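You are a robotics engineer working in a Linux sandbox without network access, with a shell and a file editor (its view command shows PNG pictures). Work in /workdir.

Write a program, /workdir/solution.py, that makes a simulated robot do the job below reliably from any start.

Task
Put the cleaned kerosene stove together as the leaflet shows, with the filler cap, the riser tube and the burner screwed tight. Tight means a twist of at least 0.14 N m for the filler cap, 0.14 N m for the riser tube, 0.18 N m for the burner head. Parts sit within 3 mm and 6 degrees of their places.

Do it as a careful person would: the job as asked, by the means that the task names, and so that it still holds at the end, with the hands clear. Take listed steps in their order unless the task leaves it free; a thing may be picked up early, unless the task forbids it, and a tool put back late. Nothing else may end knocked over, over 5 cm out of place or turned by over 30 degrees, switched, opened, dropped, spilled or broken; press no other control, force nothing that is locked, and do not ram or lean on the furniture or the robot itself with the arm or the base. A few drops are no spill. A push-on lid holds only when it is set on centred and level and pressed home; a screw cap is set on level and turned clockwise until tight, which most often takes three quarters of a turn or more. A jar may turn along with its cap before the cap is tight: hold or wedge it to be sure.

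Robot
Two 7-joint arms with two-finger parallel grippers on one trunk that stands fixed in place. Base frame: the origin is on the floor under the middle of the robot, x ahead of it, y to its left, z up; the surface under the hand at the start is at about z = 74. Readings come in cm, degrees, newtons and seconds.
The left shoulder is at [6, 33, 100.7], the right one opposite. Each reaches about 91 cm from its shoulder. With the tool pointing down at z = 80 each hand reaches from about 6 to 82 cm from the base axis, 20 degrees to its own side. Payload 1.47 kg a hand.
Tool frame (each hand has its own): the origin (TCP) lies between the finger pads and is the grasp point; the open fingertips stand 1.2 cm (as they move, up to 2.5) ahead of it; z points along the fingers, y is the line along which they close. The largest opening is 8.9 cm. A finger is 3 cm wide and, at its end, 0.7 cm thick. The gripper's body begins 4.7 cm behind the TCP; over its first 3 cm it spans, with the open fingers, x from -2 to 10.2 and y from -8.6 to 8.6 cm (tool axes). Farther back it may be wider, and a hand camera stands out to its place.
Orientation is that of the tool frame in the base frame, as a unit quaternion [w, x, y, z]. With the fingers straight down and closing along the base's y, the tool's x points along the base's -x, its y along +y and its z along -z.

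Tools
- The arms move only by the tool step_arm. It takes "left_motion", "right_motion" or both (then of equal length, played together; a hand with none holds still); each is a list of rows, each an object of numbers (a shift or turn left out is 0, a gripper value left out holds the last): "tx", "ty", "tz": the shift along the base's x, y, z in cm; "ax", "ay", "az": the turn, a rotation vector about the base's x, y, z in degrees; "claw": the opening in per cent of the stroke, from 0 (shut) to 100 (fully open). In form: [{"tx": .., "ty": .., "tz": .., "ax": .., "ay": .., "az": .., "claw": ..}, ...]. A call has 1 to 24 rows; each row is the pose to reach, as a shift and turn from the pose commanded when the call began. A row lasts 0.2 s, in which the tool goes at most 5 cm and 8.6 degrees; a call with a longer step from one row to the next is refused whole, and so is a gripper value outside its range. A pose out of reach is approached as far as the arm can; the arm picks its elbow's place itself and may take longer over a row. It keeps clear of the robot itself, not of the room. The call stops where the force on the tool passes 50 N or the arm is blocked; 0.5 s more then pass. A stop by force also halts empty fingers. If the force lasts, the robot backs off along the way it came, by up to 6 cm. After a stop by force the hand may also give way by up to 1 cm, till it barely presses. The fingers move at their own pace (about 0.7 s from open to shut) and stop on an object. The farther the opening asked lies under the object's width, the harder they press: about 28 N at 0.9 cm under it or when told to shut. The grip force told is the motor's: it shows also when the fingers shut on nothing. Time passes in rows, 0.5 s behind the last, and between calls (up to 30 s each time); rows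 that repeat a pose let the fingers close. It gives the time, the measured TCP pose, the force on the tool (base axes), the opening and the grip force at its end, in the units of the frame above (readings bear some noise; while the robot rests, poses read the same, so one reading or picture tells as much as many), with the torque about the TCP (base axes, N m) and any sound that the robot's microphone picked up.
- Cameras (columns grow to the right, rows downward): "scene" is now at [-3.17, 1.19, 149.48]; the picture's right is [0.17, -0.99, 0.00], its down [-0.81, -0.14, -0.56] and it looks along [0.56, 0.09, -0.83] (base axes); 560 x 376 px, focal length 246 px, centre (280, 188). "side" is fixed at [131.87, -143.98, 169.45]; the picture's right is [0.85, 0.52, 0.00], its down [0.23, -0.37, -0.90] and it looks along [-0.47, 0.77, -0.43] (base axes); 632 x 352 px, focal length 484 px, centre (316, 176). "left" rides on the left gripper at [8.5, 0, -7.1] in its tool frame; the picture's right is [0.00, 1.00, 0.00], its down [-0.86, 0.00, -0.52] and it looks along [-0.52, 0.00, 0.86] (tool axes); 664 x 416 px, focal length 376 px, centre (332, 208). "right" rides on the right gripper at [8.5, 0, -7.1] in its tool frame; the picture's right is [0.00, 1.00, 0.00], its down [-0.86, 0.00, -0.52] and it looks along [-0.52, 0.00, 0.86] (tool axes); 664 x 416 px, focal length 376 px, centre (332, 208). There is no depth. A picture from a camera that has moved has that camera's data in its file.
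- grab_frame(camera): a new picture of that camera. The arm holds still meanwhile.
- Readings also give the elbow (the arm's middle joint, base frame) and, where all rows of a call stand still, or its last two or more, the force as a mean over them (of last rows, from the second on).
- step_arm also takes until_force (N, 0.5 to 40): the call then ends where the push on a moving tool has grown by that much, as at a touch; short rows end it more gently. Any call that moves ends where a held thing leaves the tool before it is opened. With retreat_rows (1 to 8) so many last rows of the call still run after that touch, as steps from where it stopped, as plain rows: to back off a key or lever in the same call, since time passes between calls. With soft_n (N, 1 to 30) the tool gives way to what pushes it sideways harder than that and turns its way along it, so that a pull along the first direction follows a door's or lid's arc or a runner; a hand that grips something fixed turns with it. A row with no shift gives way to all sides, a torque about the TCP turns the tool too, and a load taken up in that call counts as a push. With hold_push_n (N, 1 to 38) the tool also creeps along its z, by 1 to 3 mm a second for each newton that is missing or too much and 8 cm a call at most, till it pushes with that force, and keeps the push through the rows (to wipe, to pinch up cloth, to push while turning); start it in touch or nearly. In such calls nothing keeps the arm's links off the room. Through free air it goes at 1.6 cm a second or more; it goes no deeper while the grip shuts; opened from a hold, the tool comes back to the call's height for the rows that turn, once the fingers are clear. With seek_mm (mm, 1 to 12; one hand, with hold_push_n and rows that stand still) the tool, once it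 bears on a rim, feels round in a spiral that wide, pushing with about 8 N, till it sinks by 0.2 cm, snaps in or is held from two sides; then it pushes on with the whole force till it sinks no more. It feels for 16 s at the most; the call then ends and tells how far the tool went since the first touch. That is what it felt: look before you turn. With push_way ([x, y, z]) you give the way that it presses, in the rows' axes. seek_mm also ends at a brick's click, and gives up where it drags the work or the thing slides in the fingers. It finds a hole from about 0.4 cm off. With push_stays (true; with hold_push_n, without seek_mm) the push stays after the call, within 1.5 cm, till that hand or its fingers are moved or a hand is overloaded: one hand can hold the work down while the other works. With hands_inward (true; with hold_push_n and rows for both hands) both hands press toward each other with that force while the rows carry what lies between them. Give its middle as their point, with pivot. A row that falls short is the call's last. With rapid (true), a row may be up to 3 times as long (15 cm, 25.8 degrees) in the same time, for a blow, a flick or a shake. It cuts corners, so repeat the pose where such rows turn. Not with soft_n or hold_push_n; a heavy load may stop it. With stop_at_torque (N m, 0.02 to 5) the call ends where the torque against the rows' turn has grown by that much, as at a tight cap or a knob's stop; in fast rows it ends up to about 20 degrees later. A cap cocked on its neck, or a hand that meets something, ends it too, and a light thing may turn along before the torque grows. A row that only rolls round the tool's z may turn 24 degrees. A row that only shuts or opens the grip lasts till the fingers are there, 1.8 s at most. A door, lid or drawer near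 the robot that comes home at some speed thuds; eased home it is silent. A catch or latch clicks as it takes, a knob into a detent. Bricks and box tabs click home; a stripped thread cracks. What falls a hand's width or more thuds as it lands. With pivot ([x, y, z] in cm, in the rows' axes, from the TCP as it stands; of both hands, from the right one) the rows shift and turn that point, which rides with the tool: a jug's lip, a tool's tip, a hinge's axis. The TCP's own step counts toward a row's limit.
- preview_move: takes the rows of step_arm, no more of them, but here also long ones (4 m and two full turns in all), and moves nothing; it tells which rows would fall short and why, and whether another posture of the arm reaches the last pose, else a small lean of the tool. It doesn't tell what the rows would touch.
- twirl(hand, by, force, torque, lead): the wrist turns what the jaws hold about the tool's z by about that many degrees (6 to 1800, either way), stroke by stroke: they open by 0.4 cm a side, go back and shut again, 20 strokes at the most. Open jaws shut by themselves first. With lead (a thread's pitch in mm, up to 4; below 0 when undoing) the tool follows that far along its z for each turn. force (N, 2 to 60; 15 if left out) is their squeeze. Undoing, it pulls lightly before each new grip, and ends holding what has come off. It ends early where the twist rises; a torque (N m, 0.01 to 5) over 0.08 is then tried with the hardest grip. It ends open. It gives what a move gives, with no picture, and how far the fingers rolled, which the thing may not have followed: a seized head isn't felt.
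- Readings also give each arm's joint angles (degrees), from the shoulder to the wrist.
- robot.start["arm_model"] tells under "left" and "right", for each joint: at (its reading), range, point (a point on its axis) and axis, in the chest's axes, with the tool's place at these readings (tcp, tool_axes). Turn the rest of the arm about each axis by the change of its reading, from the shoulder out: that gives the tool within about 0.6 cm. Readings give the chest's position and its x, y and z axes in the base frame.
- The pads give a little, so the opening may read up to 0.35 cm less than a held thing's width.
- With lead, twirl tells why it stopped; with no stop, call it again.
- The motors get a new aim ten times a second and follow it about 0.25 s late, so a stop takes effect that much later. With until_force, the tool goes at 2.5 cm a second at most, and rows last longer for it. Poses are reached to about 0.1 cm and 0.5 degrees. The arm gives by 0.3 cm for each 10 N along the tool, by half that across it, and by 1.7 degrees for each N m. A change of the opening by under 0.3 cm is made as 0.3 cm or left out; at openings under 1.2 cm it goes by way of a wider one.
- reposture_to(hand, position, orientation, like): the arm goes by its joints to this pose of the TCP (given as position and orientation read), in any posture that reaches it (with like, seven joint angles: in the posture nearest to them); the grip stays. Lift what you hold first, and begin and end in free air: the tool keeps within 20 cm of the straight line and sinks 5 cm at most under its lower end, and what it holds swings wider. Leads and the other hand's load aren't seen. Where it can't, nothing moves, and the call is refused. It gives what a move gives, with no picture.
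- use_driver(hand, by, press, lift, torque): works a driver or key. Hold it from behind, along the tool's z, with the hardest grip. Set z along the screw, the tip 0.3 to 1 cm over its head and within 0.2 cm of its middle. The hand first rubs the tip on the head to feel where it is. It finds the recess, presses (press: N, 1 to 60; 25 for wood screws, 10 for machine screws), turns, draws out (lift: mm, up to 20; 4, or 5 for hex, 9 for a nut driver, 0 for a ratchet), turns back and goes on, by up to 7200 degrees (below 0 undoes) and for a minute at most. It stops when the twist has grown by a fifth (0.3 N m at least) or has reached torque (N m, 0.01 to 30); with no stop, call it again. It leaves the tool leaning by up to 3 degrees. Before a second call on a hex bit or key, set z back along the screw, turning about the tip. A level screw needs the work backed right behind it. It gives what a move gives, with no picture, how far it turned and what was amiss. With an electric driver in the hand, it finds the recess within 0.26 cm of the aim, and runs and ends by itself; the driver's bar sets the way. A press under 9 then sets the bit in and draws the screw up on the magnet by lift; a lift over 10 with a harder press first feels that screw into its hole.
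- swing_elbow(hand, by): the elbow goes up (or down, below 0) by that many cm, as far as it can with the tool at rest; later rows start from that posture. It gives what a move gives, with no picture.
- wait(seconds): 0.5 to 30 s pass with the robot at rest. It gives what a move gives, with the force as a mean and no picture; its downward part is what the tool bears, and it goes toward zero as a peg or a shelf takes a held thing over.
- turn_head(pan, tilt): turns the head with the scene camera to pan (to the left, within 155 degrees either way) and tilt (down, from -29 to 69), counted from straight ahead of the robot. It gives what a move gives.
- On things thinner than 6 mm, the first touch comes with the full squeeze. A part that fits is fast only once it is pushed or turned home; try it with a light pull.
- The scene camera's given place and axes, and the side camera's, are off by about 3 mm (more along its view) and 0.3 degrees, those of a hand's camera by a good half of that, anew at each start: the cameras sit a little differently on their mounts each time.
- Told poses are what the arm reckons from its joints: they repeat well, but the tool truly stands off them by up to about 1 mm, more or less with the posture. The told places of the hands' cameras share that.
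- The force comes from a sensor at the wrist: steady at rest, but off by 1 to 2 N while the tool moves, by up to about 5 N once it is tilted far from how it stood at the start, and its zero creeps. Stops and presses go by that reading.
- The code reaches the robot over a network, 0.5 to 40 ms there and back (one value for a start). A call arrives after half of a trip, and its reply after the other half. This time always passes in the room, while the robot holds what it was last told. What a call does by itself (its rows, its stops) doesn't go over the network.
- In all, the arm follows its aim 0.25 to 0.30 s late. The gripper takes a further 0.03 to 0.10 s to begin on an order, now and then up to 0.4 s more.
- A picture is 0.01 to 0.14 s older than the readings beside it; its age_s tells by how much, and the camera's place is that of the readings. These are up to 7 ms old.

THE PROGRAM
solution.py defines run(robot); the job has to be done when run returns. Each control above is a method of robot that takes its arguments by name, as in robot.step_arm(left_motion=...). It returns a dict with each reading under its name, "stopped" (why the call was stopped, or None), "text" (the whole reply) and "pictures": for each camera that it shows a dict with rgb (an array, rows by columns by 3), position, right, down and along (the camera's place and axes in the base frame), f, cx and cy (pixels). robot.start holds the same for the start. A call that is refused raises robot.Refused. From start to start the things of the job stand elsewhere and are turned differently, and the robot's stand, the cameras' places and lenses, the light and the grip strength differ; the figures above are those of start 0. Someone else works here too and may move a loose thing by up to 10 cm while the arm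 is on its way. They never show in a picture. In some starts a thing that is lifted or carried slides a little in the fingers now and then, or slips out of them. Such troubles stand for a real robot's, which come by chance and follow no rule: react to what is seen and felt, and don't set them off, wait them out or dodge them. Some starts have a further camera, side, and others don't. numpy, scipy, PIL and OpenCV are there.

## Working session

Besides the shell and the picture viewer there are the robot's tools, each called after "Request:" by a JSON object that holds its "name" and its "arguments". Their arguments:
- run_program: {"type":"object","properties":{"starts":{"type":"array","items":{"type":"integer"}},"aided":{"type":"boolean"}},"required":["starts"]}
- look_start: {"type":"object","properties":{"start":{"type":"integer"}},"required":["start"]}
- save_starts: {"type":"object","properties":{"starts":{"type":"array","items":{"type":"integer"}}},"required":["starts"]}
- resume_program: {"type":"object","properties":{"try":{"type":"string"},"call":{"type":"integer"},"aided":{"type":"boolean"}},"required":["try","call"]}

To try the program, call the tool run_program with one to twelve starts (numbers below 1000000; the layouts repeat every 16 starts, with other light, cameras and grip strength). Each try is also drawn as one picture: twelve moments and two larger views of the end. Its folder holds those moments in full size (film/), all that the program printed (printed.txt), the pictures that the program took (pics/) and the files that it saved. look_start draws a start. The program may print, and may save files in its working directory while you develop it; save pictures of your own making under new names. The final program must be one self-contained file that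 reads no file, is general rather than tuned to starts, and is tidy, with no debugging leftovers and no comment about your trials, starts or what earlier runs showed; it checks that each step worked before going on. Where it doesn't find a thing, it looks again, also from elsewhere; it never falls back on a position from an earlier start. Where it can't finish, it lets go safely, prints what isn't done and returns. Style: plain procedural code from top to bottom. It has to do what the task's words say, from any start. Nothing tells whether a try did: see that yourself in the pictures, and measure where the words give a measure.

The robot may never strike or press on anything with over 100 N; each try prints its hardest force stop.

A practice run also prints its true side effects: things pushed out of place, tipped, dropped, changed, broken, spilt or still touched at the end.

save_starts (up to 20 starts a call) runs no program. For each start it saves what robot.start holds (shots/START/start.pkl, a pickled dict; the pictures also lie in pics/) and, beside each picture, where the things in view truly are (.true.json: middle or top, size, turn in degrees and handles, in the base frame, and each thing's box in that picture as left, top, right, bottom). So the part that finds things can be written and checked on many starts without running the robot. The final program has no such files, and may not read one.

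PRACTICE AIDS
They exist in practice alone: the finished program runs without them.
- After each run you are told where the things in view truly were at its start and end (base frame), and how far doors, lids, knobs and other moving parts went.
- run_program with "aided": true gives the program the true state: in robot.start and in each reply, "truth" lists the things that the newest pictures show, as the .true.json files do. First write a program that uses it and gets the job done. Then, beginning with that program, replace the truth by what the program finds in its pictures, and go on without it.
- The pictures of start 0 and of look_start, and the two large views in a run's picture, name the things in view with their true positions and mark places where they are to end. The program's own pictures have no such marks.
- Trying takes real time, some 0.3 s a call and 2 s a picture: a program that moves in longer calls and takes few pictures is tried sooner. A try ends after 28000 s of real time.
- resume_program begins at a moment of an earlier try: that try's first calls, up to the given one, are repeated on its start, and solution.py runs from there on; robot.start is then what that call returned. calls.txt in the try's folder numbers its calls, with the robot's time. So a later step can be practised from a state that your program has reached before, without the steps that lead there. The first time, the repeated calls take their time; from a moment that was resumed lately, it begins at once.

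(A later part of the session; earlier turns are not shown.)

```bash
cd /workdir; cat > tmp/lst.py <<'E'
import json,pickle,glob,sys
rows={}
for s in sorted(int(x.split('/')[1]) for x in glob.glob('shots/*')):
    th={}
    for f in sorted(glob.glob(f'shots/{s}/pics/*.true.json')):
        for t in json.load(open(f))['things']:
            th[(t['name'],tuple(t['centre']))]=t
    d=pickle.load(open(f'shots/{s}/start.pkl','rb'))
    p=d['pictures']
    print('==',s,d['left_position'],d['right_position'],d.get('head pan, tilt'),d['chest position'],p['scene']['position'],p['scene']['f'],p['left']['f'],p['left']['rgb'].shape,p['scene']['rgb'].shape,d['left_joint angles'],d['right_joint angles'])
    for k,t in sorted(th.items()):
        rows.setdefault(t['name'],[]).append((s,t['centre'],t.get('size'),t.get('yaw'),t.get('tilt'),t.get('foot_top_z')))
for n,r in rows.items():
    if n in('stove leg',): r=r[1::3]
    print(n, r[0][2])
    for x in r: print('   ',x[0],x[1],x[3],x[4],x[5], '' if x[2]==r[0][2] else x[2])
E
python3 tmp/lst.py
```

```text
== 0 [44.8, 28.95, 101.32] [43.69, -15.31, 102.67] [9.7, 55.7] [-0.01, 0.0, 100.7] [ -3.17   1.19 149.48] 245.7 375.6 (416, 664, 3) (376, 560, 3) [73.8, -33.6, -55.0, 125.0, -27.7, 77.4, -149.7] [83.2, -20.1, -50.5, 119.3, -16.0, 74.4, -141.1]
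== 1 [48.67, 9.63, 101.9] [41.97, -27.23, 106.57] [-10.2, 57.9] [-0.01, -0.02, 100.7] [ -3.4   -1.23 149.21] 230.9 375.6 (416, 664, 3) (376, 560, 3) [19.2, 1.6, 9.7, 106.5, -0.3, 71.8, -151.1] [86.8, -47.8, -51.6, 120.0, -35.6, 93.6, -136.1]
== 2 [36.82, 13.33, 111.21] [34.52, -18.55, 111.17] [10.0, 56.6] [-0.02, 0.0, 100.7] [ -3.26   1.23 149.36] 221.3 375.6 (416, 664, 3) (376, 560, 3) [60.4, -23.1, -21.5, 113.9, -8.3, 87.7, -139.2] [63.4, -34.0, -24.8, 120.3, -13.6, 91.3, -137.9]
== 3 [43.97, 14.44, 101.54] [40.91, -21.62, 106.36] [-1.4, 54.5] [-0.0, -0.02, 100.69] [ -2.93  -0.18 149.63] 215.4 375.6 (416, 664, 3) (376, 560, 3) [84.4, -18.2, -51.9, 119.8, -14.9, 72.2, -141.2] [78.4, -34.7, -45.1, 121.4, -23.9, 85.0, -138.9]
== 4 [41.43, 20.6, 105.25] [45.27, -9.9, 101.94] [16.1, 58.8] [0.0, -0.01, 100.7] [ -3.67   1.89 149.1 ] 272.8 375.6 (416, 664, 3) (376, 560, 3) [84.1, -35.4, -49.0, 121.7, -26.1, 84.0, -136.1] [30.5, -4.4, 0.0, 113.2, -0.1, 71.1, -149.4]
== 5 [39.48, 24.16, 104.8] [37.29, -11.96, 107.18] [11.6, 53.0] [0.02, 0.0, 100.69] [ -2.94   1.49 149.82] 251.6 375.6 (416, 664, 3) (376, 560, 3) [81.2, -44.5, -46.8, 126.5, -30.8, 87.7, -134.6] [54.3, -20.8, -16.8, 119.5, -5.9, 80.5, -140.4]
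== 6 [41.14, 21.28, 104.85] [36.63, -13.84, 111.2] [7.2, 52.3] [0.01, -0.01, 100.7] [ -2.77   0.93 149.9 ] 213.3 375.6 (416, 664, 3) (376, 560, 3) [83.5, -37.0, -48.8, 123.0, -27.1, 84.1, -135.8] [58.2, -23.7, -20.0, 114.6, -7.9, 87.8, -139.9]
== 7 [41.75, 19.97, 108.0] [36.76, -13.63, 111.27] [8.3, 50.7] [0.01, -0.0, 100.71] [ -2.64   1.1  150.11] 271.0 375.6 (416, 664, 3) (376, 560, 3) [37.9, -19.8, -14.7, 117.5, -5.0, 81.7, -155.3] [57.4, -23.0, -19.4, 114.1, -7.5, 87.8, -140.2]
== 8 [45.69, 27.7, 102.94] [37.94, -9.71, 111.48] [8.3, 56.0] [0.02, 0.0, 100.71] [ -3.16   1.03 149.44] 252.8 375.6 (416, 664, 3) (376, 560, 3) [65.4, -24.7, -48.6, 121.7, -18.8, 76.0, -155.7] [52.5, -15.9, -13.6, 108.6, -3.8, 87.0, -140.4]
== 9 [34.11, 19.23, 111.36] [37.68, -10.7, 107.98] [8.7, 57.8] [-0.01, 0.0, 100.68] [ -3.36   1.04 149.22] 243.8 375.6 (416, 664, 3) (376, 560, 3) [63.7, -35.6, -25.0, 120.8, -14.2, 92.1, -137.6] [56.8, -18.7, -18.0, 116.3, -5.7, 81.7, -139.5]
== 10 [44.22, 13.31, 104.44] [36.7, -13.6, 108.98] None [-0.01, -0.01, 100.69] [-94.36  -1.55 167.61] 516.5 375.6 (416, 664, 3) (376, 560, 3) [52.9, -10.4, -23.5, 114.3, -4.2, 75.3, -149.4] [59.4, -24.1, -21.2, 118.4, -8.5, 84.3, -139.3]
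== 11 [36.13, 15.17, 109.57] [35.76, -15.91, 110.71] [-2.7, 60.4] [0.0, 0.01, 100.69] [ -3.59  -0.3  148.91] 208.8 375.6 (416, 664, 3) (376, 560, 3) [53.2, -25.9, -17.2, 119.4, -7.4, 85.6, -141.7] [59.4, -28.1, -21.6, 118.3, -10.1, 88.1, -139.7]
== 12 [43.17, 16.62, 101.86] [37.87, -10.07, 111.36] [10.4, 53.8] [-0.01, 0.02, 100.71] [ -3.     1.32 149.7 ] 249.8 375.6 (416, 664, 3) (376, 560, 3) [72.6, -19.6, -42.8, 122.5, -13.9, 72.5, -144.2] [46.8, -16.2, -9.1, 109.3, -2.6, 86.7, -141.8]
== 13 [37.47, 11.29, 106.84] [40.9, -21.57, 104.6] [-4.8, 57.8] [0.0, 0.01, 100.67] [ -3.31  -0.58 149.21] 274.7 375.6 (416, 664, 3) (376, 560, 3) [44.1, -18.9, -7.9, 119.2, -2.6, 79.6, -142.9] [78.8, -35.2, -46.3, 124.1, -24.8, 82.6, -138.3]
== 14 [38.16, 26.19, 110.81] [44.4, -13.22, 105.72] [11.6, 59.3] [-0.01, 0.01, 100.71] [ -3.6    1.36 149.04] 233.7 375.6 (416, 664, 3) (376, 560, 3) [69.2, -39.7, -37.3, 119.0, -22.9, 94.2, -142.9] [57.2, -10.5, -27.2, 112.1, -4.9, 77.3, -148.5]
== 15 [43.95, 14.5, 101.89] [44.51, -22.96, 101.65] [-1.1, 54.9] [0.01, 0.01, 100.69] [-2.9700e+00 -1.3000e-01  1.4958e+02] 219.7 375.6 (416, 664, 3) (376, 560, 3) [40.1, -11.0, -13.0, 119.8, -2.6, 71.0, -151.8] [96.4, -44.7, -61.3, 121.9, -38.3, 84.9, -132.0]
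burner head [5.4, 5.4, 4.9]
    0 [32.9, -6.3, 77.2] -91.0 0 [74.8, 79.7] 
    1 [33.4, -14.2, 77.2] 45.0 0 [74.8, 79.7] 
    2 [37.7, -11.4, 77.2] 28.0 0 [74.8, 79.7] 
    3 [39.9, -8.6, 77.2] 164.0 0 [74.8, 79.7] 
    4 [29.0, -2.4, 77.2] -15.0 0 [74.8, 79.7] 
    5 [40.7, -4.7, 77.2] -32.0 0 [74.8, 79.7] 
    6 [36.7, -3.9, 77.2] -136.0 0 [74.8, 79.7] 
    7 [43.5, -6.5, 77.2] -90.0 0 [74.8, 79.7] 
    8 [30.6, -6.6, 77.2] 73.0 0 [74.8, 79.7] 
    9 [26.1, -1.4, 77.2] -159.0 0 [74.8, 79.7] 
    10 [36.3, -10.2, 77.2] 79.0 0 [74.8, 79.7] 
    11 [45.0, -4.3, 76.1] -132.0 64 [71.9, 80.3] 
    12 [36.8, -6.9, 77.2] -109.0 0 [74.8, 79.7] 
    13 [30.4, -3.6, 76.5] -106.0 180 [74.0, 78.9] 
    14 [33.4, -2.8, 77.2] -127.0 0 [74.8, 79.7] 
    15 [33.8, -10.2, 76.1] 128.0 66 [72.2, 80.0] 
burner parts board [25.0, 34.0, 1.6]
    0 [45.8, -15.0, 74.8] -91.0 0 [74.0, 75.6] 
    1 [46.5, -25.0, 74.8] -90.0 0 [74.0, 75.6] 
    2 [46.5, -20.0, 74.8] -90.0 0 [74.0, 75.6] 
    3 [49.3, -19.9, 74.8] -88.0 0 [74.0, 75.6] 
    4 [40.5, -13.8, 74.8] -91.0 0 [74.0, 75.6] 
    5 [56.5, -15.0, 74.8] -90.0 0 [74.0, 75.6] 
    6 [50.9, -16.6, 74.8] -91.0 0 [74.0, 75.6] 
    7 [56.5, -15.0, 74.8] -90.0 0 [74.0, 75.6] 
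    8 [46.5, -15.0, 74.8] -90.0 0 [74.0, 75.6] 
    9 [40.5, -14.0, 74.8] -93.0 0 [74.0, 75.6] 
    10 [51.5, -20.0, 74.8] -90.0 0 [74.0, 75.6] 
    11 [41.5, -20.0, 74.8] -90.0 0 [74.0, 75.6] 
    12 [51.5, -15.0, 74.8] -90.0 0 [74.0, 75.6] 
    13 [40.3, -24.4, 74.8] -91.0 0 [74.0, 75.6] 
    14 [41.5, -15.0, 74.8] -90.0 0 [74.0, 75.6] 
    15 [51.5, -25.0, 74.8] -90.0 0 [74.0, 75.6] 
filler cap [3.0, 3.0, 1.6]
    0 [38.5, -20.6, 75.6] -174.0 0 [74.8, 76.4] 
    1 [41.0, -34.0, 75.6] -90.0 0 [74.8, 76.4] 
    2 [41.0, -29.0, 75.6] -90.0 0 [74.8, 76.4] 
    3 [44.1, -29.1, 75.6] -88.0 0 [74.8, 76.4] 
    4 [34.8, -22.7, 75.6] -91.0 0 [74.8, 76.4] 
    5 [51.0, -24.0, 75.6] -90.0 0 [74.8, 76.4] 
    6 [45.2, -25.5, 75.6] -91.0 0 [74.8, 76.4] 
    7 [52.1, -25.7, 75.6] -5.0 0 [74.8, 76.4] 
    8 [40.2, -22.9, 75.6] -123.0 0 [74.8, 76.4] 
    9 [34.8, -19.9, 75.6] 126.0 0 [74.8, 76.4] 
    10 [43.1, -32.0, 75.6] 89.0 0 [74.8, 76.4] 
    11 [36.0, -31.1, 75.6] 150.0 0 [74.8, 76.4] 
    12 [46.0, -24.0, 75.6] -90.0 0 [74.8, 76.4] 
    13 [33.4, -31.3, 75.6] -156.0 0 [74.8, 76.4] 
    14 [34.3, -22.2, 75.6] 71.0 0 [74.8, 76.4] 
    15 [44.4, -30.9, 75.6] -89.0 0 [74.8, 76.4] 
flame cap [3.4, 3.4, 2.3]
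    0 [40.3, -15.9, 75.9] -91.0 0 [74.8, 77.1] 
    1 [41.0, -26.0, 75.9] -90.0 0 [74.8, 77.1] 
    2 [40.3, -22.9, 75.9] 136.0 0 [74.8, 77.1] 
    3 [43.9, -21.1, 75.9] -88.0 0 [74.8, 77.1] 
    4 [33.4, -13.8, 75.9] -84.0 0 [74.8, 77.1] 
    5 [51.0, -16.0, 75.9] -90.0 0 [74.8, 77.1] 
    6 [45.4, -17.5, 75.9] -91.0 0 [74.8, 77.1] 
    7 [50.9, -18.4, 75.9] -28.0 0 [74.8, 77.1] 
    8 [39.1, -17.5, 75.9] 88.0 0 [74.8, 77.1] 
    9 [31.3, -25.5, 75.9] 70.0 0 [74.8, 77.1] 
    10 [46.0, -21.0, 75.9] -90.0 0 [74.8, 77.1] 
    11 [35.2, -22.6, 75.9] -49.0 0 [74.8, 77.1] 
    12 [45.6, -15.0, 75.9] 154.0 0 [74.8, 77.1] 
    13 [34.8, -25.2, 75.9] -91.0 0 [74.8, 77.1] 
    14 [36.0, -16.0, 75.9] -90.0 0 [74.8, 77.1] 
    15 [46.0, -26.0, 75.9] -90.0 0 [74.8, 77.1] 
flame ring [5.0, 5.0, 1.8]
    0 [41.4, -7.4, 75.7] -91.0 0 [74.8, 76.6] 
    1 [42.0, -17.5, 75.7] -90.0 0 [74.8, 76.6] 
    2 [46.3, -6.6, 75.5] -74.0 15 [73.8, 77.1] 
    3 [48.0, -6.4, 75.5] -100.0 14 [73.9, 77.0] 
    4 [36.1, -6.3, 75.7] -91.0 0 [74.8, 76.6] 
    5 [52.0, -7.5, 75.7] -90.0 0 [74.8, 76.6] 
    6 [55.8, -3.3, 75.5] 168.0 15 [73.9, 77.1] 
    7 [52.0, -7.5, 75.7] -90.0 0 [74.8, 76.6] 
    8 [42.0, -7.5, 75.7] -90.0 0 [74.8, 76.6] 
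    9 [35.2, -5.2, 75.7] 84.0 0 [74.8, 76.6] 
    10 [48.6, -6.4, 75.5] -173.0 14 [73.9, 77.0] 
    11 [37.0, -12.5, 75.7] -90.0 0 [74.8, 76.6] 
    12 [64.6, -1.3, 75.4] 172.0 13 [73.9, 77.0] 
    13 [36.0, -16.8, 75.7] -91.0 0 [74.8, 76.6] 
    14 [44.0, -1.5, 75.5] 2.0 14 [74.0, 77.0] 
    15 [62.2, -11.5, 75.5] 12.0 14 [73.9, 77.1] 
leg rack [18.0, 24.0, 3.8]
    0 [44.1, 35.3, 75.9] -85.0 0 [74.0, 77.8] 
    1 [52.4, 27.9, 75.9] -76.0 0 [74.0, 77.8] 
    2 [45.7, 32.6, 75.9] -84.0 0 [74.0, 77.8] 
    3 [52.2, 32.6, 75.9] -85.0 0 [74.0, 77.8] 
    4 [42.9, 36.8, 75.9] -90.0 0 [74.0, 77.8] 
    5 [55.6, 37.4, 75.9] -90.0 0 [74.0, 77.8] 
    6 [57.2, 37.1, 75.9] -85.0 0 [74.0, 77.8] 
    7 [56.7, 37.5, 75.9] -91.0 0 [74.0, 77.8] 
    8 [48.7, 36.7, 75.9] -91.0 0 [74.0, 77.8] 
    9 [48.3, 36.4, 75.9] -89.0 0 [74.0, 77.8] 
    10 [51.9, 31.3, 75.9] -89.0 0 [74.0, 77.8] 
    11 [42.2, 32.8, 75.9] -86.0 0 [74.0, 77.8] 
    12 [52.9, 34.8, 75.9] -86.0 0 [74.0, 77.8] 
    13 [39.6, 25.5, 75.9] -106.0 0 [74.0, 77.8] 
    14 [46.3, 36.0, 75.9] -87.0 0 [74.0, 77.8] 
    15 [53.8, 26.6, 75.9] -90.0 0 [74.0, 77.8] 
pan ring [17.8, 17.8, 1.0]
    0 [53.3, -15.1, 76.1] -91.0 0 [75.6, 76.6] 
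    1 [54.0, -25.0, 76.1] -90.0 0 [75.6, 76.6] 
    2 [54.0, -20.0, 76.1] -90.0 0 [75.6, 76.6] 
    3 [56.8, -19.7, 76.1] -88.0 0 [75.6, 76.6] 
    4 [48.0, -14.0, 76.1] -91.0 0 [75.6, 76.6] 
    5 [64.0, -15.0, 76.1] -90.0 0 [75.6, 76.6] 
    6 [58.4, -16.8, 76.1] -91.0 0 [75.6, 76.6] 
    7 [64.0, -15.0, 76.1] -90.0 0 [75.6, 76.6] 
    8 [54.0, -15.0, 76.1] -90.0 0 [75.6, 76.6] 
    9 [48.0, -14.5, 76.1] -93.0 0 [75.6, 76.6] 
    10 [59.0, -20.0, 76.1] -90.0 0 [75.6, 76.6] 
    11 [49.0, -20.0, 76.1] -90.0 0 [75.6, 76.6] 
    12 [59.0, -15.0, 76.1] -90.0 0 [75.6, 76.6] 
    13 [47.8, -24.5, 76.1] -91.0 0 [75.6, 76.6] 
    14 [49.0, -15.0, 76.1] -90.0 0 [75.6, 76.6] 
    15 [59.0, -25.0, 76.1] -90.0 0 [75.6, 76.6] 
pump plunger [2.4, 2.4, 7.3]
    0 [60.0, 46.7, 77.6] -107.0 0 [74.0, 81.3] 
    1 [32.7, 32.9, 77.6] -111.0 0 [74.0, 81.3] 
    2 [42.2, 36.2, 78.4] 59.0 0 [74.8, 82.1] 
    3 [40.8, 36.2, 78.4] 58.0 0 [74.8, 82.1] 
    4 [41.3, 46.7, 77.6] 177.0 0 [74.0, 81.3] 
    5 [70.2, 38.4, 77.6] 160.0 0 [74.0, 81.3] 
    6 [58.1, 41.0, 78.4] 169.0 0 [74.8, 82.1] 
    7 [59.7, 42.4, 78.4] 118.0 0 [74.8, 82.1] 
    8 [57.4, 48.2, 77.6] -157.0 0 [74.0, 81.3] 
    9 [52.1, 48.1, 75.3] 179.0 94 [73.4, 77.2] 
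    10 [61.7, 45.0, 77.6] -49.0 0 [74.0, 81.3] 
    11 [57.6, 41.0, 75.1] -80.0 89 [73.7, 76.6] 
    12 [64.4, 49.3, 77.6] -57.0 0 [74.0, 81.3] 
    13 [36.9, 33.5, 78.4] 85.0 0 [74.8, 82.1] 
    14 [40.0, 39.1, 78.4] -175.0 0 [74.8, 82.1] 
    15 [61.0, 39.2, 77.6] -157.0 0 [74.0, 81.3] 
riser tube [2.8, 2.8, 4.7]
    0 [32.1, -26.6, 76.1] 3.0 90 [74.7, 77.6] 
    1 [34.2, -42.7, 75.2] 67.0 97 [73.0, 77.5] 
    2 [33.5, -28.5, 77.1] -90.0 0 [74.8, 79.5] 
    3 [39.1, -37.0, 75.4] 95.0 90 [73.5, 77.2] 
    4 [27.6, -20.6, 76.1] -174.0 93 [74.2, 77.9] 
    5 [40.9, -22.5, 76.1] -127.0 93 [74.2, 77.9] 
    6 [39.2, -22.7, 76.1] 105.0 93 [74.2, 77.9] 
    7 [47.0, -26.2, 76.1] -24.0 93 [74.2, 77.9] 
    8 [33.5, -23.5, 77.1] -90.0 0 [74.8, 79.5] 
    9 [29.5, -19.7, 76.2] -83.0 90 [74.5, 77.8] 
    10 [39.2, -26.1, 76.1] 32.0 93 [74.2, 77.9] 
    11 [29.3, -29.2, 76.1] 29.0 90 [74.2, 78.1] 
    12 [38.5, -23.5, 77.1] -90.0 0 [74.8, 79.5] 
    13 [27.2, -32.6, 77.1] -91.0 0 [74.8, 79.5] 
    14 [30.4, -28.4, 75.6] -50.0 126 [73.1, 78.1] 
    15 [41.1, -39.4, 75.3] -40.0 93 [73.5, 77.1] 
spirit cup [5.4, 5.4, 1.2]
    0 [32.8, -14.8, 75.4] -91.0 0 [74.8, 76.0] 
    1 [34.4, -26.3, 75.4] -64.0 0 [74.8, 76.0] 
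    2 [33.5, -20.0, 75.4] -90.0 0 [74.8, 76.0] 
    3 [37.4, -24.3, 75.4] -162.0 0 [74.8, 76.0] 
    4 [27.5, -13.6, 75.4] -91.0 0 [74.8, 76.0] 
    5 [41.7, -13.7, 75.4] -136.0 0 [74.8, 76.0] 
    6 [37.9, -16.3, 75.4] -91.0 0 [74.8, 76.0] 
    7 [43.5, -15.0, 75.4] -90.0 0 [74.8, 76.0] 
    8 [32.5, -16.0, 75.4] 77.0 0 [74.8, 76.0] 
    9 [27.6, -13.3, 75.4] -93.0 0 [74.8, 76.0] 
    10 [38.5, -20.0, 75.4] -90.0 0 [74.8, 76.0] 
    11 [26.6, -22.5, 75.4] -13.0 0 [74.8, 76.0] 
    12 [38.5, -15.0, 75.4] -90.0 0 [74.8, 76.0] 
    13 [27.3, -24.1, 75.4] -91.0 0 [74.8, 76.0] 
    14 [25.2, -15.2, 75.4] 155.0 0 [74.8, 76.0] 
    15 [38.5, -25.0, 75.4] -90.0 0 [74.8, 76.0] 
stove leaflet [42.0, 19.3, 26.5]
    0 [77.7, -20.3, 87.3] -100.0 0 [74.0, 100.5] 
    1 [79.2, -32.1, 87.3] -102.0 0 [74.0, 100.5] 
    4 [72.4, -11.2, 87.3] -96.0 0 [74.0, 100.5] 
    9 [74.1, -19.4, 87.3] -102.0 0 [74.0, 100.5] 
    13 [73.0, -29.0, 87.3] -102.0 0 [74.0, 100.5] 
    14 [73.5, -16.9, 87.3] -103.0 0 [74.0, 100.5] 
    15 [83.2, -27.4, 87.3] -103.0 0 [74.0, 100.5] 
stove leg [4.5, 0.5, 19.1]
    0 [41.3, 33.0, 84.3] -85.0 1 [74.7, 93.9] 
    1 [50.0, 25.2, 84.3] -76.0 1 [74.7, 93.9] 
    2 [43.0, 30.3, 84.3] -84.0 1 [74.7, 93.9] 
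    3 [49.4, 30.3, 84.3] -85.0 1 [74.7, 93.9] 
    4 [39.9, 34.8, 84.3] -90.0 1 [74.7, 93.9] 
    5 [52.6, 35.4, 84.3] -90.0 1 [74.7, 93.9] 
    6 [54.4, 34.9, 84.3] -85.0 1 [74.7, 93.9] 
    7 [53.7, 35.5, 84.3] -91.0 1 [74.7, 93.9] 
    8 [45.6, 34.7, 84.3] -91.0 1 [74.7, 93.9] 
    9 [45.4, 34.3, 84.3] -89.0 1 [74.7, 93.9] 
    10 [49.0, 29.3, 84.3] -89.0 1 [74.7, 93.9] 
    11 [39.3, 30.6, 84.3] -86.0 1 [74.7, 93.9] 
    12 [50.1, 32.5, 84.3] -86.0 1 [74.7, 93.9] 
    13 [36.2, 24.4, 84.3] -106.0 1 [74.7, 93.9] 
    14 [43.4, 33.8, 84.3] -87.0 1 [74.7, 93.9] 
    15 [50.8, 24.5, 84.3] -90.0 1 [74.7, 93.9] 
stove tank [18.2, 20.2, 10.8]
    0 [49.3, 11.9, 79.4] 89.0 0 [74.0, 84.8] 
    1 [43.2, 1.7, 79.4] 2.0 0 [74.0, 84.8] 
    2 [47.4, 9.6, 79.4] -101.0 0 [74.0, 84.8] 
    3 [51.4, 10.1, 79.4] -176.0 0 [74.0, 84.8] 
    4 [44.4, 15.1, 79.4] -94.0 0 [74.0, 84.8] 
    5 [51.7, 13.3, 79.4] -64.0 0 [74.0, 84.8] 
    6 [53.1, 14.4, 79.4] -79.0 0 [74.0, 84.8] 
    7 [58.4, 12.7, 79.4] 13.0 0 [74.0, 84.8] 
    8 [47.5, 14.3, 79.4] -102.0 0 [74.0, 84.8] 
    9 [42.3, 12.6, 79.4] 177.0 0 [74.0, 84.8] 
    10 [53.4, 9.7, 79.4] 0.0 0 [74.0, 84.8] 
    11 [34.9, 11.3, 79.4] -89.0 0 [74.0, 84.8] 
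    12 [44.9, 11.2, 79.4] -6.0 0 [74.0, 84.8] 
    13 [45.1, 1.4, 79.4] -90.0 0 [74.0, 84.8] 
    14 [35.6, 13.9, 79.4] 3.0 0 [74.0, 84.8] 
    15 [50.4, 4.8, 79.4] 78.0 0 [74.0, 84.8] 
yellow school t-shirt None
    0 [77.9, 27.0, 77.5] None None None 
    1 [77.9, 17.0, 77.5] None None None 
    4 [72.9, 27.0, 77.5] None None None 
    8 [77.9, 27.0, 77.5] None None None 
```

Request:
{"name": "look_start", "arguments": {"start": 11}}

```text
time_s: 0.0
left_position: [36.13, 15.17, 109.57]
left_orientation: [-0.001, -0.001, 1.0, 0.0]
left_force: [0.0, 0.0, 0.0]
left_wrist_torque: [0.0, 0.0, 0.0]
left_finger_gap: 8.88
left_grasp_force: 0.1
left_joint angles: [53.2, -25.9, -17.2, 119.4, -7.4, 85.6, -141.7]
left_elbow: [2.31, 40.61, 129.2]
right_position: [35.76, -15.91, 110.71]
right_orientation: [0.001, -0.001, 1.0, 0.0]
right_force: [0.0, 0.0, 0.0]
right_wrist_torque: [0.0, 0.0, 0.0]
right_finger_gap: 8.88
right_grasp_force: 0.0
right_joint angles: [59.4, -28.1, -21.6, 118.3, -10.1, 88.1, -139.7]
right_elbow: [2.79, -42.2, 128.8]
chest position: [0.0, 0.01, 100.69]
chest axes: [[1.0, 0.0, 0.0], [0.0, 1.0, 0.0], [0.0, 0.0, 1.0]]
head pan, tilt: [-2.7, 60.4]
pictures: runs/002_start11/pics/000_scene.png, runs/002_start11/pics/000_right.png, runs/002_start11/pics/000_left.png, runs/002_start11/pics/000_side.png
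```

View /workdir/runs/002_start11/pics/000_right.png

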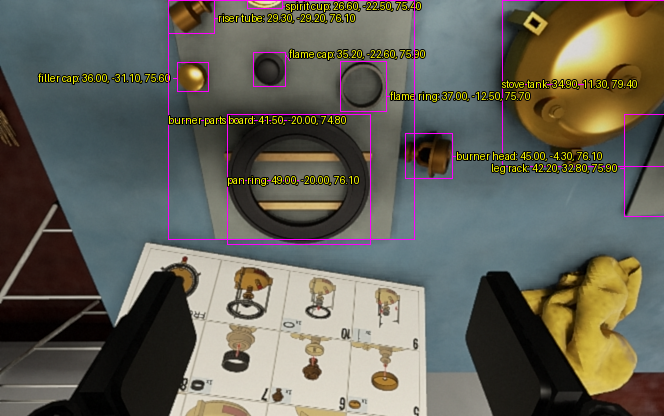

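```bash
cd /workdir; python3 -c "
from PIL import Image
for cam in ['left','right']:
  for k in range(2):
    W=Image.new('RGB',(664*3,416*3))
    for i in range(8):
        im=Image.open(f'shots/{k*8+i}/pics/000_{cam}.png'); W.paste(im,((i%3)*664,(i//3)*416))
    W.save(f'tmp/{cam}{k}.png')
"
```

```text
(no output)
```

View /workdir/tmp/right1.png

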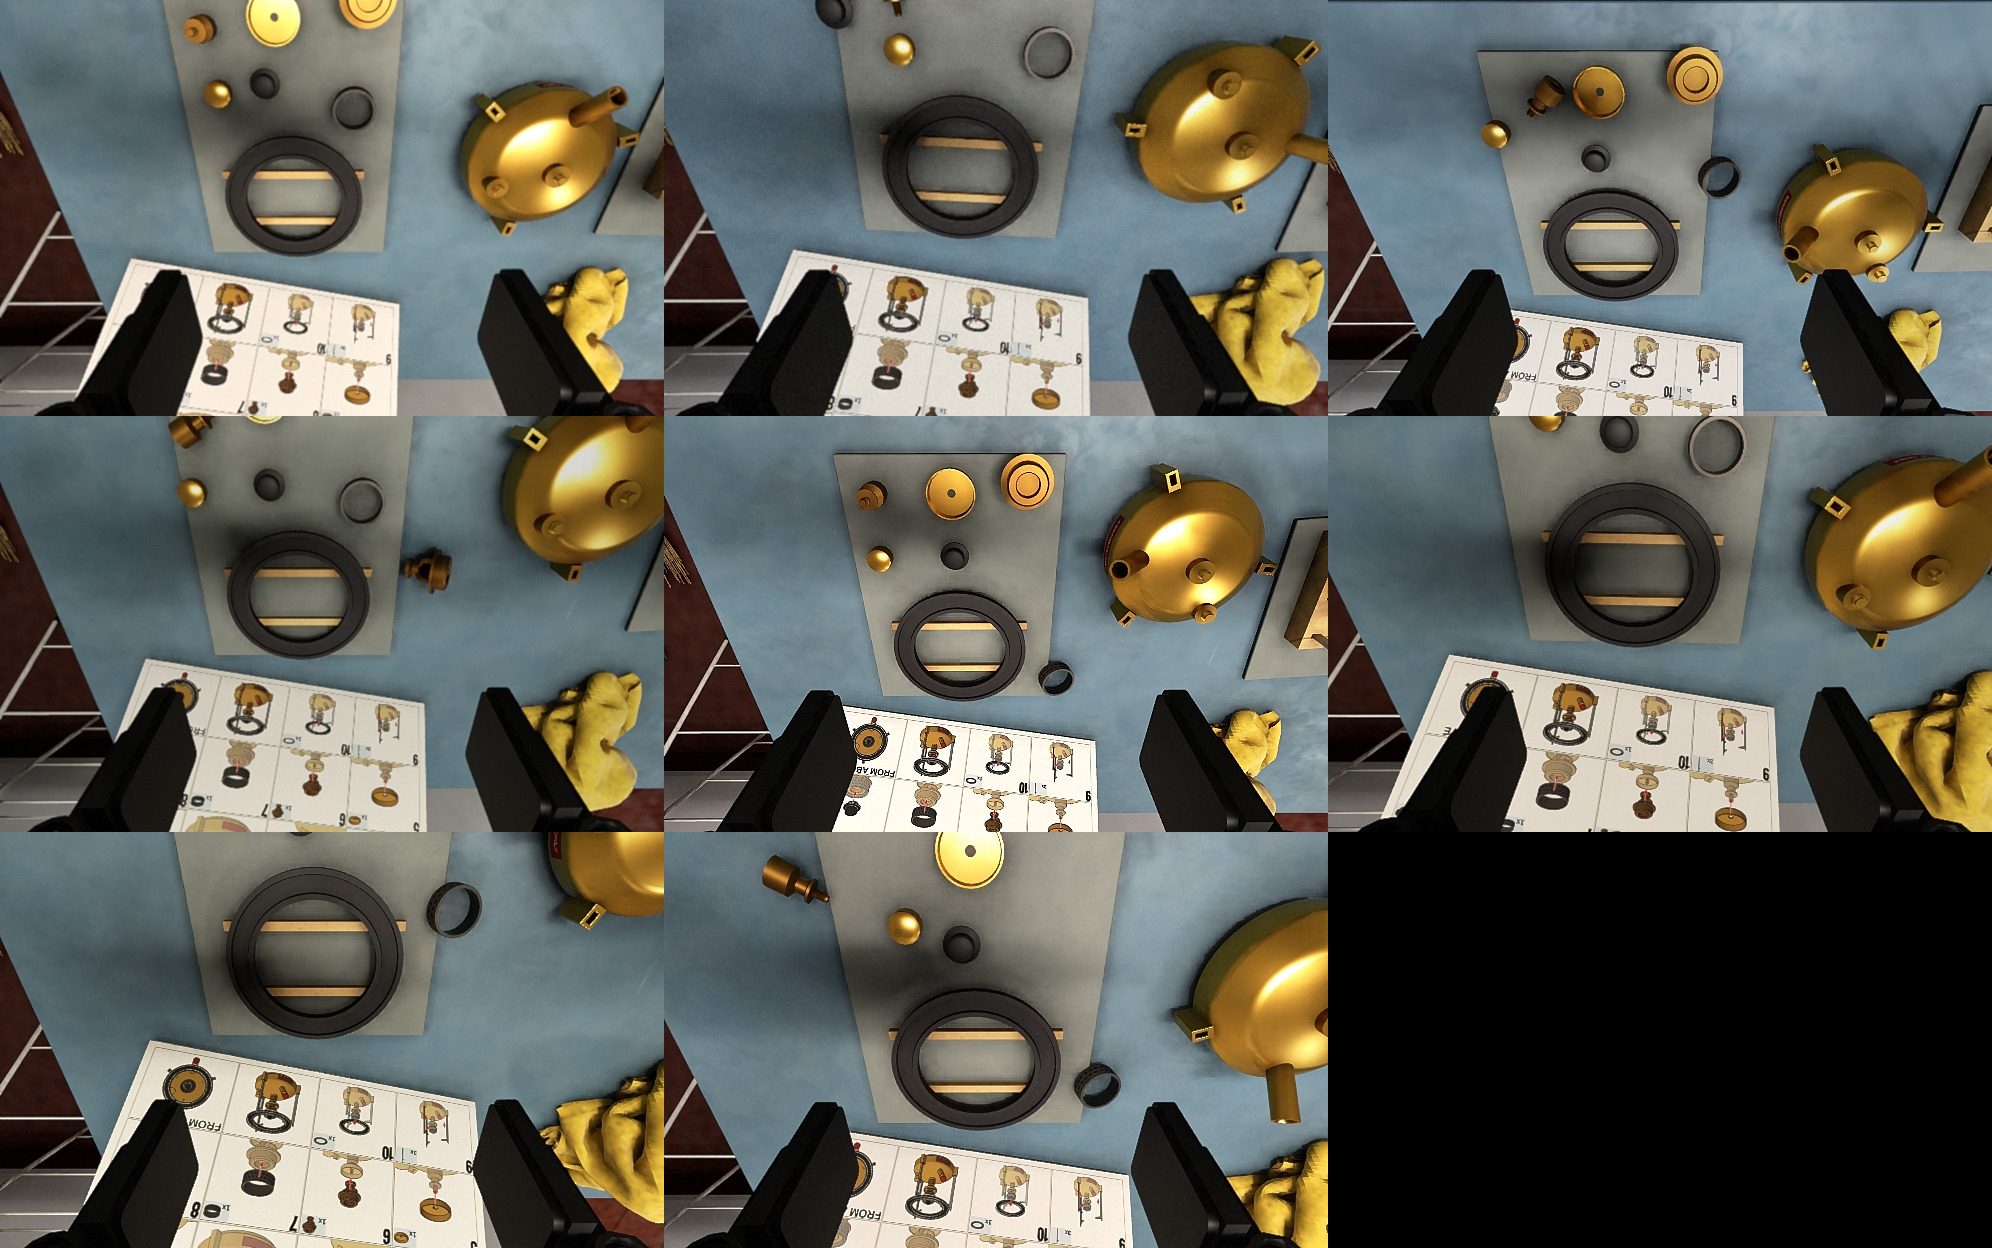

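```bash
cd /workdir; mkdir -p dev; cat > dev/base.py <<'E'
import numpy as np, cv2, pickle, time
from scipy.spatial.transform import Rotation as Rot
np.set_printoptions(precision=2, suppress=True, linewidth=160)
S = {}
DOWN = np.array([[-1., 0, 0], [0, 1, 0], [0, 0, -1]])
CAM_P = np.array([8.5, 0, -7.1])
CAM_R = np.array([[0, 1, 0], [-0.8563, 0, -0.5165], [-0.5165, 0, 0.8563]]).T
def unit(v):
    v = np.asarray(v, float); return v / np.linalg.norm(v)
def rot(axis, deg):
    return Rot.from_rotvec(unit(axis) * np.radians(deg)).as_matrix()
def Rz(d): return rot([0, 0, 1], d)
def note(r):
    S['r'] = r
    return r
def pose(h):
    r = S['r']; q = r[h + '_orientation']
    return np.array(r[h + '_position'], float), Rot.from_quat([q[1], q[2], q[3], q[0]]).as_matrix()
def rows_to(h, p, R, step=4.5, turn=8, claw=None, start=None):
    p0, R0 = start or pose(h)
    d = np.asarray(p, float) - p0
    w = np.degrees(Rot.from_matrix(R @ R0.T).as_rotvec())
    n = int(max(1, np.ceil(np.linalg.norm(d) / step), np.ceil(np.linalg.norm(w) / turn)))
    return d, w, n
def go(h, p, R=None, step=4.5, turn=8, claw=None, **kw):
    robot = S['robot']
    if R is None: R = pose(h)[1]
    while True:
        d, w, n = rows_to(h, p, R, step, turn)
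        rows = []
        for i in range(1, min(n, 24) + 1):
            f = i / n
            row = dict(zip(('tx', 'ty', 'tz', 'ax', 'ay', 'az'), map(float, np.r_[d * f, w * f])))
            if claw is not None: row['claw'] = claw
            rows.append(row)
        r = note(robot.step_arm(**{h + '_motion': rows}, **kw))
        if r['stopped']: print('stopped', r['stopped'])
        if n <= 24 or r['stopped']: break
    return r
def tool_for_cam(cp, along, yaw_right):
    a = unit(along); r = unit(np.asarray(yaw_right, float) - a * np.dot(a, yaw_right))
    C = np.array([r, np.cross(a, r), a]).T
    R = C @ CAM_R.T
    return np.asarray(cp, float) - R @ CAM_P, R
def snap(cam):
    r = note(S['robot'].grab_frame(camera=cam))
    return r['pictures'][cam]
def truth(name, r=None):
    return [t for t in (r or S['r']).get('truth', []) if t['name'] == name]
E
cat > dev/e1.py <<'E'
def run(robot):
    S['robot'] = robot; note(robot.start)
    print(robot.start['truth'])
    print([m for m in dir(robot)])
    h = 'right'
    c = np.array([77.7, -20.3, 87.3])
    n = unit(Rz(-10) @ np.array([-np.cos(np.radians(30)), 0, np.sin(np.radians(30))]))
    side = Rz(-10) @ np.array([0, 1., 0])
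    up = np.cross(side, -n); up *= np.sign(up[2])
    p, R = tool_for_cam(c + n * 36 + up*3, -n, side)
    print(p, R)
    r = go(h, p, R)
    print(r['text']); print(r.keys()); print(r['pictures'].keys())
    for u in (10, 0, -8):
        for s in (11, -11):
            p, R = tool_for_cam(c + n * 20 + up * (u+3) + side * s, -n, side)
            r = go(h, p, R)
            print(p, pose(h)[0])
            snap(h)
    print(S['r']['text'])
E
cat dev/base.py dev/e1.py > solution.py
```

```text
(no output)
```

Request:
{"name": "run_program", "arguments": {"starts": [0], "aided": true}}

```text
start 0: the program crashed; ended at 3 s after 3 calls; force stops 0; side effects: none; picture: runs/003_start0/film.png
truly, at the start (base frame, cm): stove tank middle [49.3, 11.9, 79.4], turned 89.0 degrees; spirit cup middle [32.8, -14.8, 75.4], turned -91.0 degrees; flame ring middle [41.4, -7.4, 75.7], turned -91.0 degrees; flame cap middle [40.3, -15.9, 75.9], turned -91.0 degrees; pump plunger middle [60.0, 46.7, 77.6], turned -107.0 degrees; stove leg middle [35.8, 32.6, 84.3], turned -85.0 degrees; stove leg middle [41.3, 33.0, 84.3], turned -85.0 degrees; stove leg middle [46.8, 33.5, 84.3], turned -85.0 degrees; pan ring middle [53.3, -15.1, 76.1], turned -91.0 degrees; filler cap middle [38.5, -20.6, 75.6], turned -174.0 degrees; riser tube middle [32.1, -26.6, 76.1], turned 3.0 degrees; burner head middle [32.9, -6.3, 77.2], turned -91.0 degrees; leg rack middle [44.1, 35.3, 75.9], turned -85.0 degrees; burner parts board middle [45.8, -15.0, 74.8], turned -91.0 degrees; stove leaflet middle [77.7, -20.3, 87.3], turned -100.0 degrees; yellow school t-shirt middle [77.9, 27.0, 77.5], its own corners (two of the hem, then the upper outer ends) [[69.8, 27.5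, 74.2], [77.4, 29.3, 74.1], [79.5, 17.2, 74.1], [71.8, 34.3, 74.3]], the middle of its top edge [87.1, 21.7, 74.2], 17% lying open
truly, at the end (base frame, cm): stove tank middle [49.3, 11.9, 79.4], turned 89.0 degrees; spirit cup middle [32.8, -14.8, 75.4], turned -91.0 degrees; flame ring middle [41.4, -7.4, 75.7], turned -91.0 degrees; flame cap middle [40.3, -15.9, 75.9], turned -91.0 degrees; pump plunger middle [60.0, 46.7, 77.6], turned -107.0 degrees; stove leg middle [35.8, 32.6, 84.3], turned -85.0 degrees; stove leg middle [41.3, 33.0, 84.3], turned -85.0 degrees; stove leg middle [46.8, 33.5, 84.3], turned -85.0 degrees; pan ring middle [53.3, -15.1, 76.1], turned -91.0 degrees; filler cap middle [38.5, -20.6, 75.6], turned -174.0 degrees; riser tube middle [32.1, -26.6, 76.1], turned 3.0 degrees; burner head middle [32.9, -6.3, 77.2], turned -91.0 degrees; stove leaflet middle [77.7, -20.3, 87.3], turned -100.0 degrees; leg rack middle [44.1, 35.3, 75.9], turned -85.0 degrees; yellow school t-shirt middle [77.9, 27.0, 77.5], its own corners (two of the hem, then the upper outer ends) [[69.8, 27.5, 74.2], [77.4, 29.3, 74.1], [79.5, 17.2, 74.1], [71.8, 34.3, 74.3]], the middle of its top edge [87.1, 21.7, 74.2], 17% lying open
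ir__', '__doc__', '__eq__', '__firstlineno__', '__format__', '__ge__', '__getattr__', '__getattribute__', '__getstate__', '__gt__', '__hash__', '__init__', '__init_subclass__', '__le__', '__lt__', '__module__', '__ne__', '__new__', '__reduce__', '__reduce_ex__', '__repr__', '__setattr__', '__sizeof__', '__static_attributes__', '__str__', '__subclasshook__', '__weakref__', '_answer', '_n', 'start']
[ 59.18 -17.03 105.79] [[-0.86  0.17  0.48]
 [ 0.15  0.98 -0.08]
 [-0.48 -0.   -0.88]]
time_s: 1.4
left_position: [44.8, 28.95, 101.32]
left_orientation: [0.0, 0.0, 1.0, 0.0]
left_force: [0.1, 0.0, 0.1]
left_wrist_torque: [0.01, 0.01, 0.01]
left_finger_gap: 8.89
left_grasp_force: 0.1
left_joint angles: [73.8, -33.6, -55.0, 125.0, -27.7, 77.4, -149.7]
left_elbow: [6.31, 47.41, 126.82]
right_position: [59.12, -17.0, 105.79]
right_orientation: [0.247, 0.087, 0.965, -0.021]
right_force: [0.3, 0.1, -0.4]
right_wrist_torque: [-0.01, 0.01, -0.01]
right_finger_gap: 8.89
right_grasp_force: 0.0
right_joint angles: [76.5, -5.2, -53.5, 114.5, -26.6, 46.6, -132.9]
right_elbow: [10.21, -33.6, 130.22]
right joints allow a turn about the tool's z of: [310.0, -60.0]
chest position: [-0.01, 0.0, 100.7]
chest axes: [[1.0, 0.0, 0.0], [0.0, 1.0, 0.0], [0.0, 0.0, 1.0]]
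head pan, tilt: [9.7, 55.7]
dict_keys(['stopped', 'text', 'time_s', 'left_position', 'left_orientation', 'left_force', 'left_wrist_torque', 'left_finger_gap', 'left_grasp_force', 'left_joint angles', 'left_elbow', 'right_position', 'right_orientation', 'right_force', 'right_wrist_torque', 'right_finger_gap', 'right_grasp_force', 'right_joint angles', 'right_elbow', "right joints allow a turn about the tool's z of", 'chest position', 'chest axes', 'head pan, tilt', 'truth', 'pictures'])
dict_keys([])
[ 79.66  -9.48 106.45] [ 79.64  -9.5  106.32]
Traceback (most recent call last):
  File "solution.py", line 66, in run
    r = go(h, p, R)
  File "solution.py", line 29, in go
    d, w, n = rows_to(h, p, R, step, turn)
              ~~~~~~~^^^^^^^^^^^^^^^^^^^^^
  File "solution.py", line 20, in rows_to
    p0, R0 = start or pose(h)
                      ~~~~^^^
  File "solution.py", line 17, in pose
    r = S['r']; q = r[h + '_orientation']
                    ~^^^^^^^^^^^^^^^^^^^^
KeyError: 'right_orientation'
```

```bash
cd /workdir; python3 - <<'E'
s=open('dev/base.py').read()
s=s.replace("r = note(S['robot'].grab_frame(camera=cam))","r = S['robot'].grab_frame(camera=cam); S['g'] = r")
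open('dev/base.py','w').write(s)
E
cat > dev/e1.py <<'E'
def run(robot):
    S['robot'] = robot; note(robot.start)
    h = 'right'
    c = np.array([77.7, -20.3, 87.3])
    n = unit(Rz(-10) @ np.array([-np.cos(np.radians(30)), 0, np.sin(np.radians(30))]))
    side = Rz(-10) @ np.array([0, 1., 0])
    up = np.cross(side, -n); up *= np.sign(up[2])
    p, R = tool_for_cam(c + n * 36 + up*3, -n, side)
    r = go(h, p, R)
    snap(h)
    print(S['g'].keys(), S['g']['text'])
    for u in (10, 2, -6):
        for s in (11, -11):
            p, R = tool_for_cam(c + n * 20 + up * (u+3) + side * s, -n, side)
            r = go(h, p, R)
            print(p, pose(h)[0])
            snap(h)
    print(S['r']['text'])
E
cat dev/base.py dev/e1.py > solution.py
```

```text
(no output)
```

Request:
{"name": "run_program", "arguments": {"starts": [0], "aided": true}}

```text
start 0: the program ran to its end; ended at 15 s after 14 calls; force stops 0; side effects: none; picture: runs/004_start0/film.png
truly, at the start (base frame, cm): stove tank middle [49.3, 11.9, 79.4], turned 89.0 degrees; spirit cup middle [32.8, -14.8, 75.4], turned -91.0 degrees; flame ring middle [41.4, -7.4, 75.7], turned -91.0 degrees; flame cap middle [40.3, -15.9, 75.9], turned -91.0 degrees; pump plunger middle [60.0, 46.7, 77.6], turned -107.0 degrees; stove leg middle [35.8, 32.6, 84.3], turned -85.0 degrees; stove leg middle [41.3, 33.0, 84.3], turned -85.0 degrees; stove leg middle [46.8, 33.5, 84.3], turned -85.0 degrees; pan ring middle [53.3, -15.1, 76.1], turned -91.0 degrees; filler cap middle [38.5, -20.6, 75.6], turned -174.0 degrees; riser tube middle [32.1, -26.6, 76.1], turned 3.0 degrees; burner head middle [32.9, -6.3, 77.2], turned -91.0 degrees; leg rack middle [44.1, 35.3, 75.9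], turned -85.0 degrees; burner parts board middle [45.8, -15.0, 74.8], turned -91.0 degrees; stove leaflet middle [77.7, -20.3, 87.3], turned -100.0 degrees; yellow school t-shirt middle [77.9, 27.0, 77.5], its own corners (two of the hem, then the upper outer ends) [[69.8, 27.5, 74.2], [77.4, 29.3, 74.1], [79.5, 17.2, 74.1], [71.8, 34.3, 74.3]], the middle of its top edge [87.1, 21.7, 74.2], 17% lying open
truly, at the end (base frame, cm): stove tank middle [49.3, 11.9, 79.4], turned 89.0 degrees; spirit cup middle [32.8, -14.8, 75.4], turned -91.0 degrees; flame ring middle [41.4, -7.4, 75.7], turned -91.0 degrees; flame cap middle [40.3, -15.9, 75.9], turned -91.0 degrees; pump plunger middle [60.0, 46.7, 77.6], turned -107.0 degrees; stove leg middle [35.8, 32.6, 84.3], turned -85.0 degrees; stove leg middle [41.3, 33.0, 84.3], turned -85.0 degrees; stove leg middle [46.8, 33.5, 84.3], turned -85.0 degrees; pan ring middle [53.3, -15.1, 76.1], turned -91.0 degrees; filler cap middle [38.5, -20.6, 75.6], turned -174.0 degrees; riser tube middle [32.1, -26.6, 76.1], turned 3.0 degrees; burner head middle [32.9, -6.3, 77.2], turned -91.0 degrees; stove leaflet middle [77.7, -20.3, 87.3], turned -100.0 degrees; leg rack middle [44.1, 35.3, 75.9], turned -85.0 degrees; burner parts board middle [45.8, -15.0, 74.8], turned -91.0 degrees; yellow school t-shirt middle [77.9, 27.0, 77.5], its own corners (two of the hem, then the upper outer ends) [[69.8, 27.5, 74.2], [77.4, 29.3, 74.1], [79.5, 17.2, 74.1], [71.8, 34.3, 74.3]], the middle of its top edge [87.1, 21.7, 74.2], 17% lying open
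dict_keys(['stopped', 'text', 'taken', 'truth', 'pictures']) taken
[ 79.66  -9.48 106.45] [ 79.6   -9.34 106.62]
[ 75.84 -31.14 106.45] [ 76.01 -31.01 106.21]
[75.72 -8.78 99.52] [75.72 -9.03 99.64]
[ 71.9  -30.45  99.52] [ 71.9  -30.11  99.43]
[71.78 -8.09 92.59] [71.73 -8.45 92.62]
[ 67.96 -29.75  92.59] [ 67.86 -29.55  92.62]
time_s: 14.9
left_position: [44.8, 28.95, 101.31]
left_orientation: [0.0, 0.0, 1.0, -0.001]
left_force: [0.1, 0.3, 0.0]
left_wrist_torque: [-0.04, 0.02, 0.01]
left_finger_gap: 8.89
left_grasp_force: 0.1
left_joint angles: [73.8, -33.6, -55.0, 125.0, -27.6, 77.4, -149.7]
left_elbow: [6.31, 47.38, 126.8]
right_position: [67.86, -29.55, 92.62]
right_orientation: [0.248, 0.082, 0.965, -0.021]
right_force: [0.1, 0.5, -0.1]
right_wrist_torque: [-0.03, 0.02, -0.02]
right_finger_gap: 8.89
right_grasp_force: 0.1
right_joint angles: [36.1, 18.2, -33.1, 115.8, 5.6, 20.9, -168.3]
right_elbow: [18.51, -27.5, 127.2]
right joints allow a turn about the tool's z of: [360.0, -20.0]
chest position: [-0.02, 0.01, 100.7]
chest axes: [[1.0, 0.0, 0.0001], [0.0, 1.0, -0.0001], [-0.0001, 0.0001, 1.0]]
head pan, tilt: [9.7, 55.7]
```

```bash
cd /workdir; ls runs/004_start0 runs/004_start0/pics runs/004_start0/film; cat runs/004_start0/calls.txt | cut -c1-200; python3 -c "
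from PIL import Image
import glob
fs=sorted(glob.glob('runs/004_start0/pics/*right.png'))
print(fs)
Image.open(fs[1]).rotate(180).resize((1328,832),Image.LANCZOS).save('tmp/a.png')
W=Image.new('RGB',(664*2,416*3))
for i,f in enumerate(fs[2:8]):
    W.paste(Image.open(f).rotate(180),((i%2)*664,(i//2)*416))
W.resize((1992,1872),Image.LANCZOS).save('tmp/b.png')
"
```

```text
runs/004_start0:
calls.txt
film
film.png
pics
printed.txt
solution.py

runs/004_start0/film:
00_0s.png
01_0s.png
02_6s.png
03_6s.png
04_6s.png
05_6s.png
06_11s.png
07_11s.png
08_11s.png
09_11s.png
10_15s.png
11_15s.png

runs/004_start0/pics:
000_left.json
000_left.png
000_right.json
000_right.png
000_scene.json
000_scene.png
000_side.json
000_side.png
002_right.json
002_right.png
004_right.json
004_right.png
007_right.json
007_right.png
009_right.json
009_right.png
012_right.json
012_right.png
014_right.json
014_right.png
016_right.json
016_right.png
1 1.4 s step_arm
2 1.4 s grab_frame
3 3.2 s step_arm
4 3.2 s grab_frame
5 5.6 s step_arm
6 5.7 s grab_frame
7 8.3 s step_arm
8 8.3 s grab_frame
9 10.7 s step_arm
10 10.7 s grab_frame
11 13.3 s step_arm
12 13.3 s grab_frame
13 14.9 s step_arm
14 14.9 s grab_frame
['runs/004_start0/pics/000_right.png', 'runs/004_start0/pics/002_right.png', 'runs/004_start0/pics/004_right.png', 'runs/004_start0/pics/007_right.png', 'runs/004_start0/pics/009_right.png', 'runs/004_start0/pics/012_right.png', 'runs/004_start0/pics/014_right.png', 'runs/004_start0/pics/016_right.png']
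```

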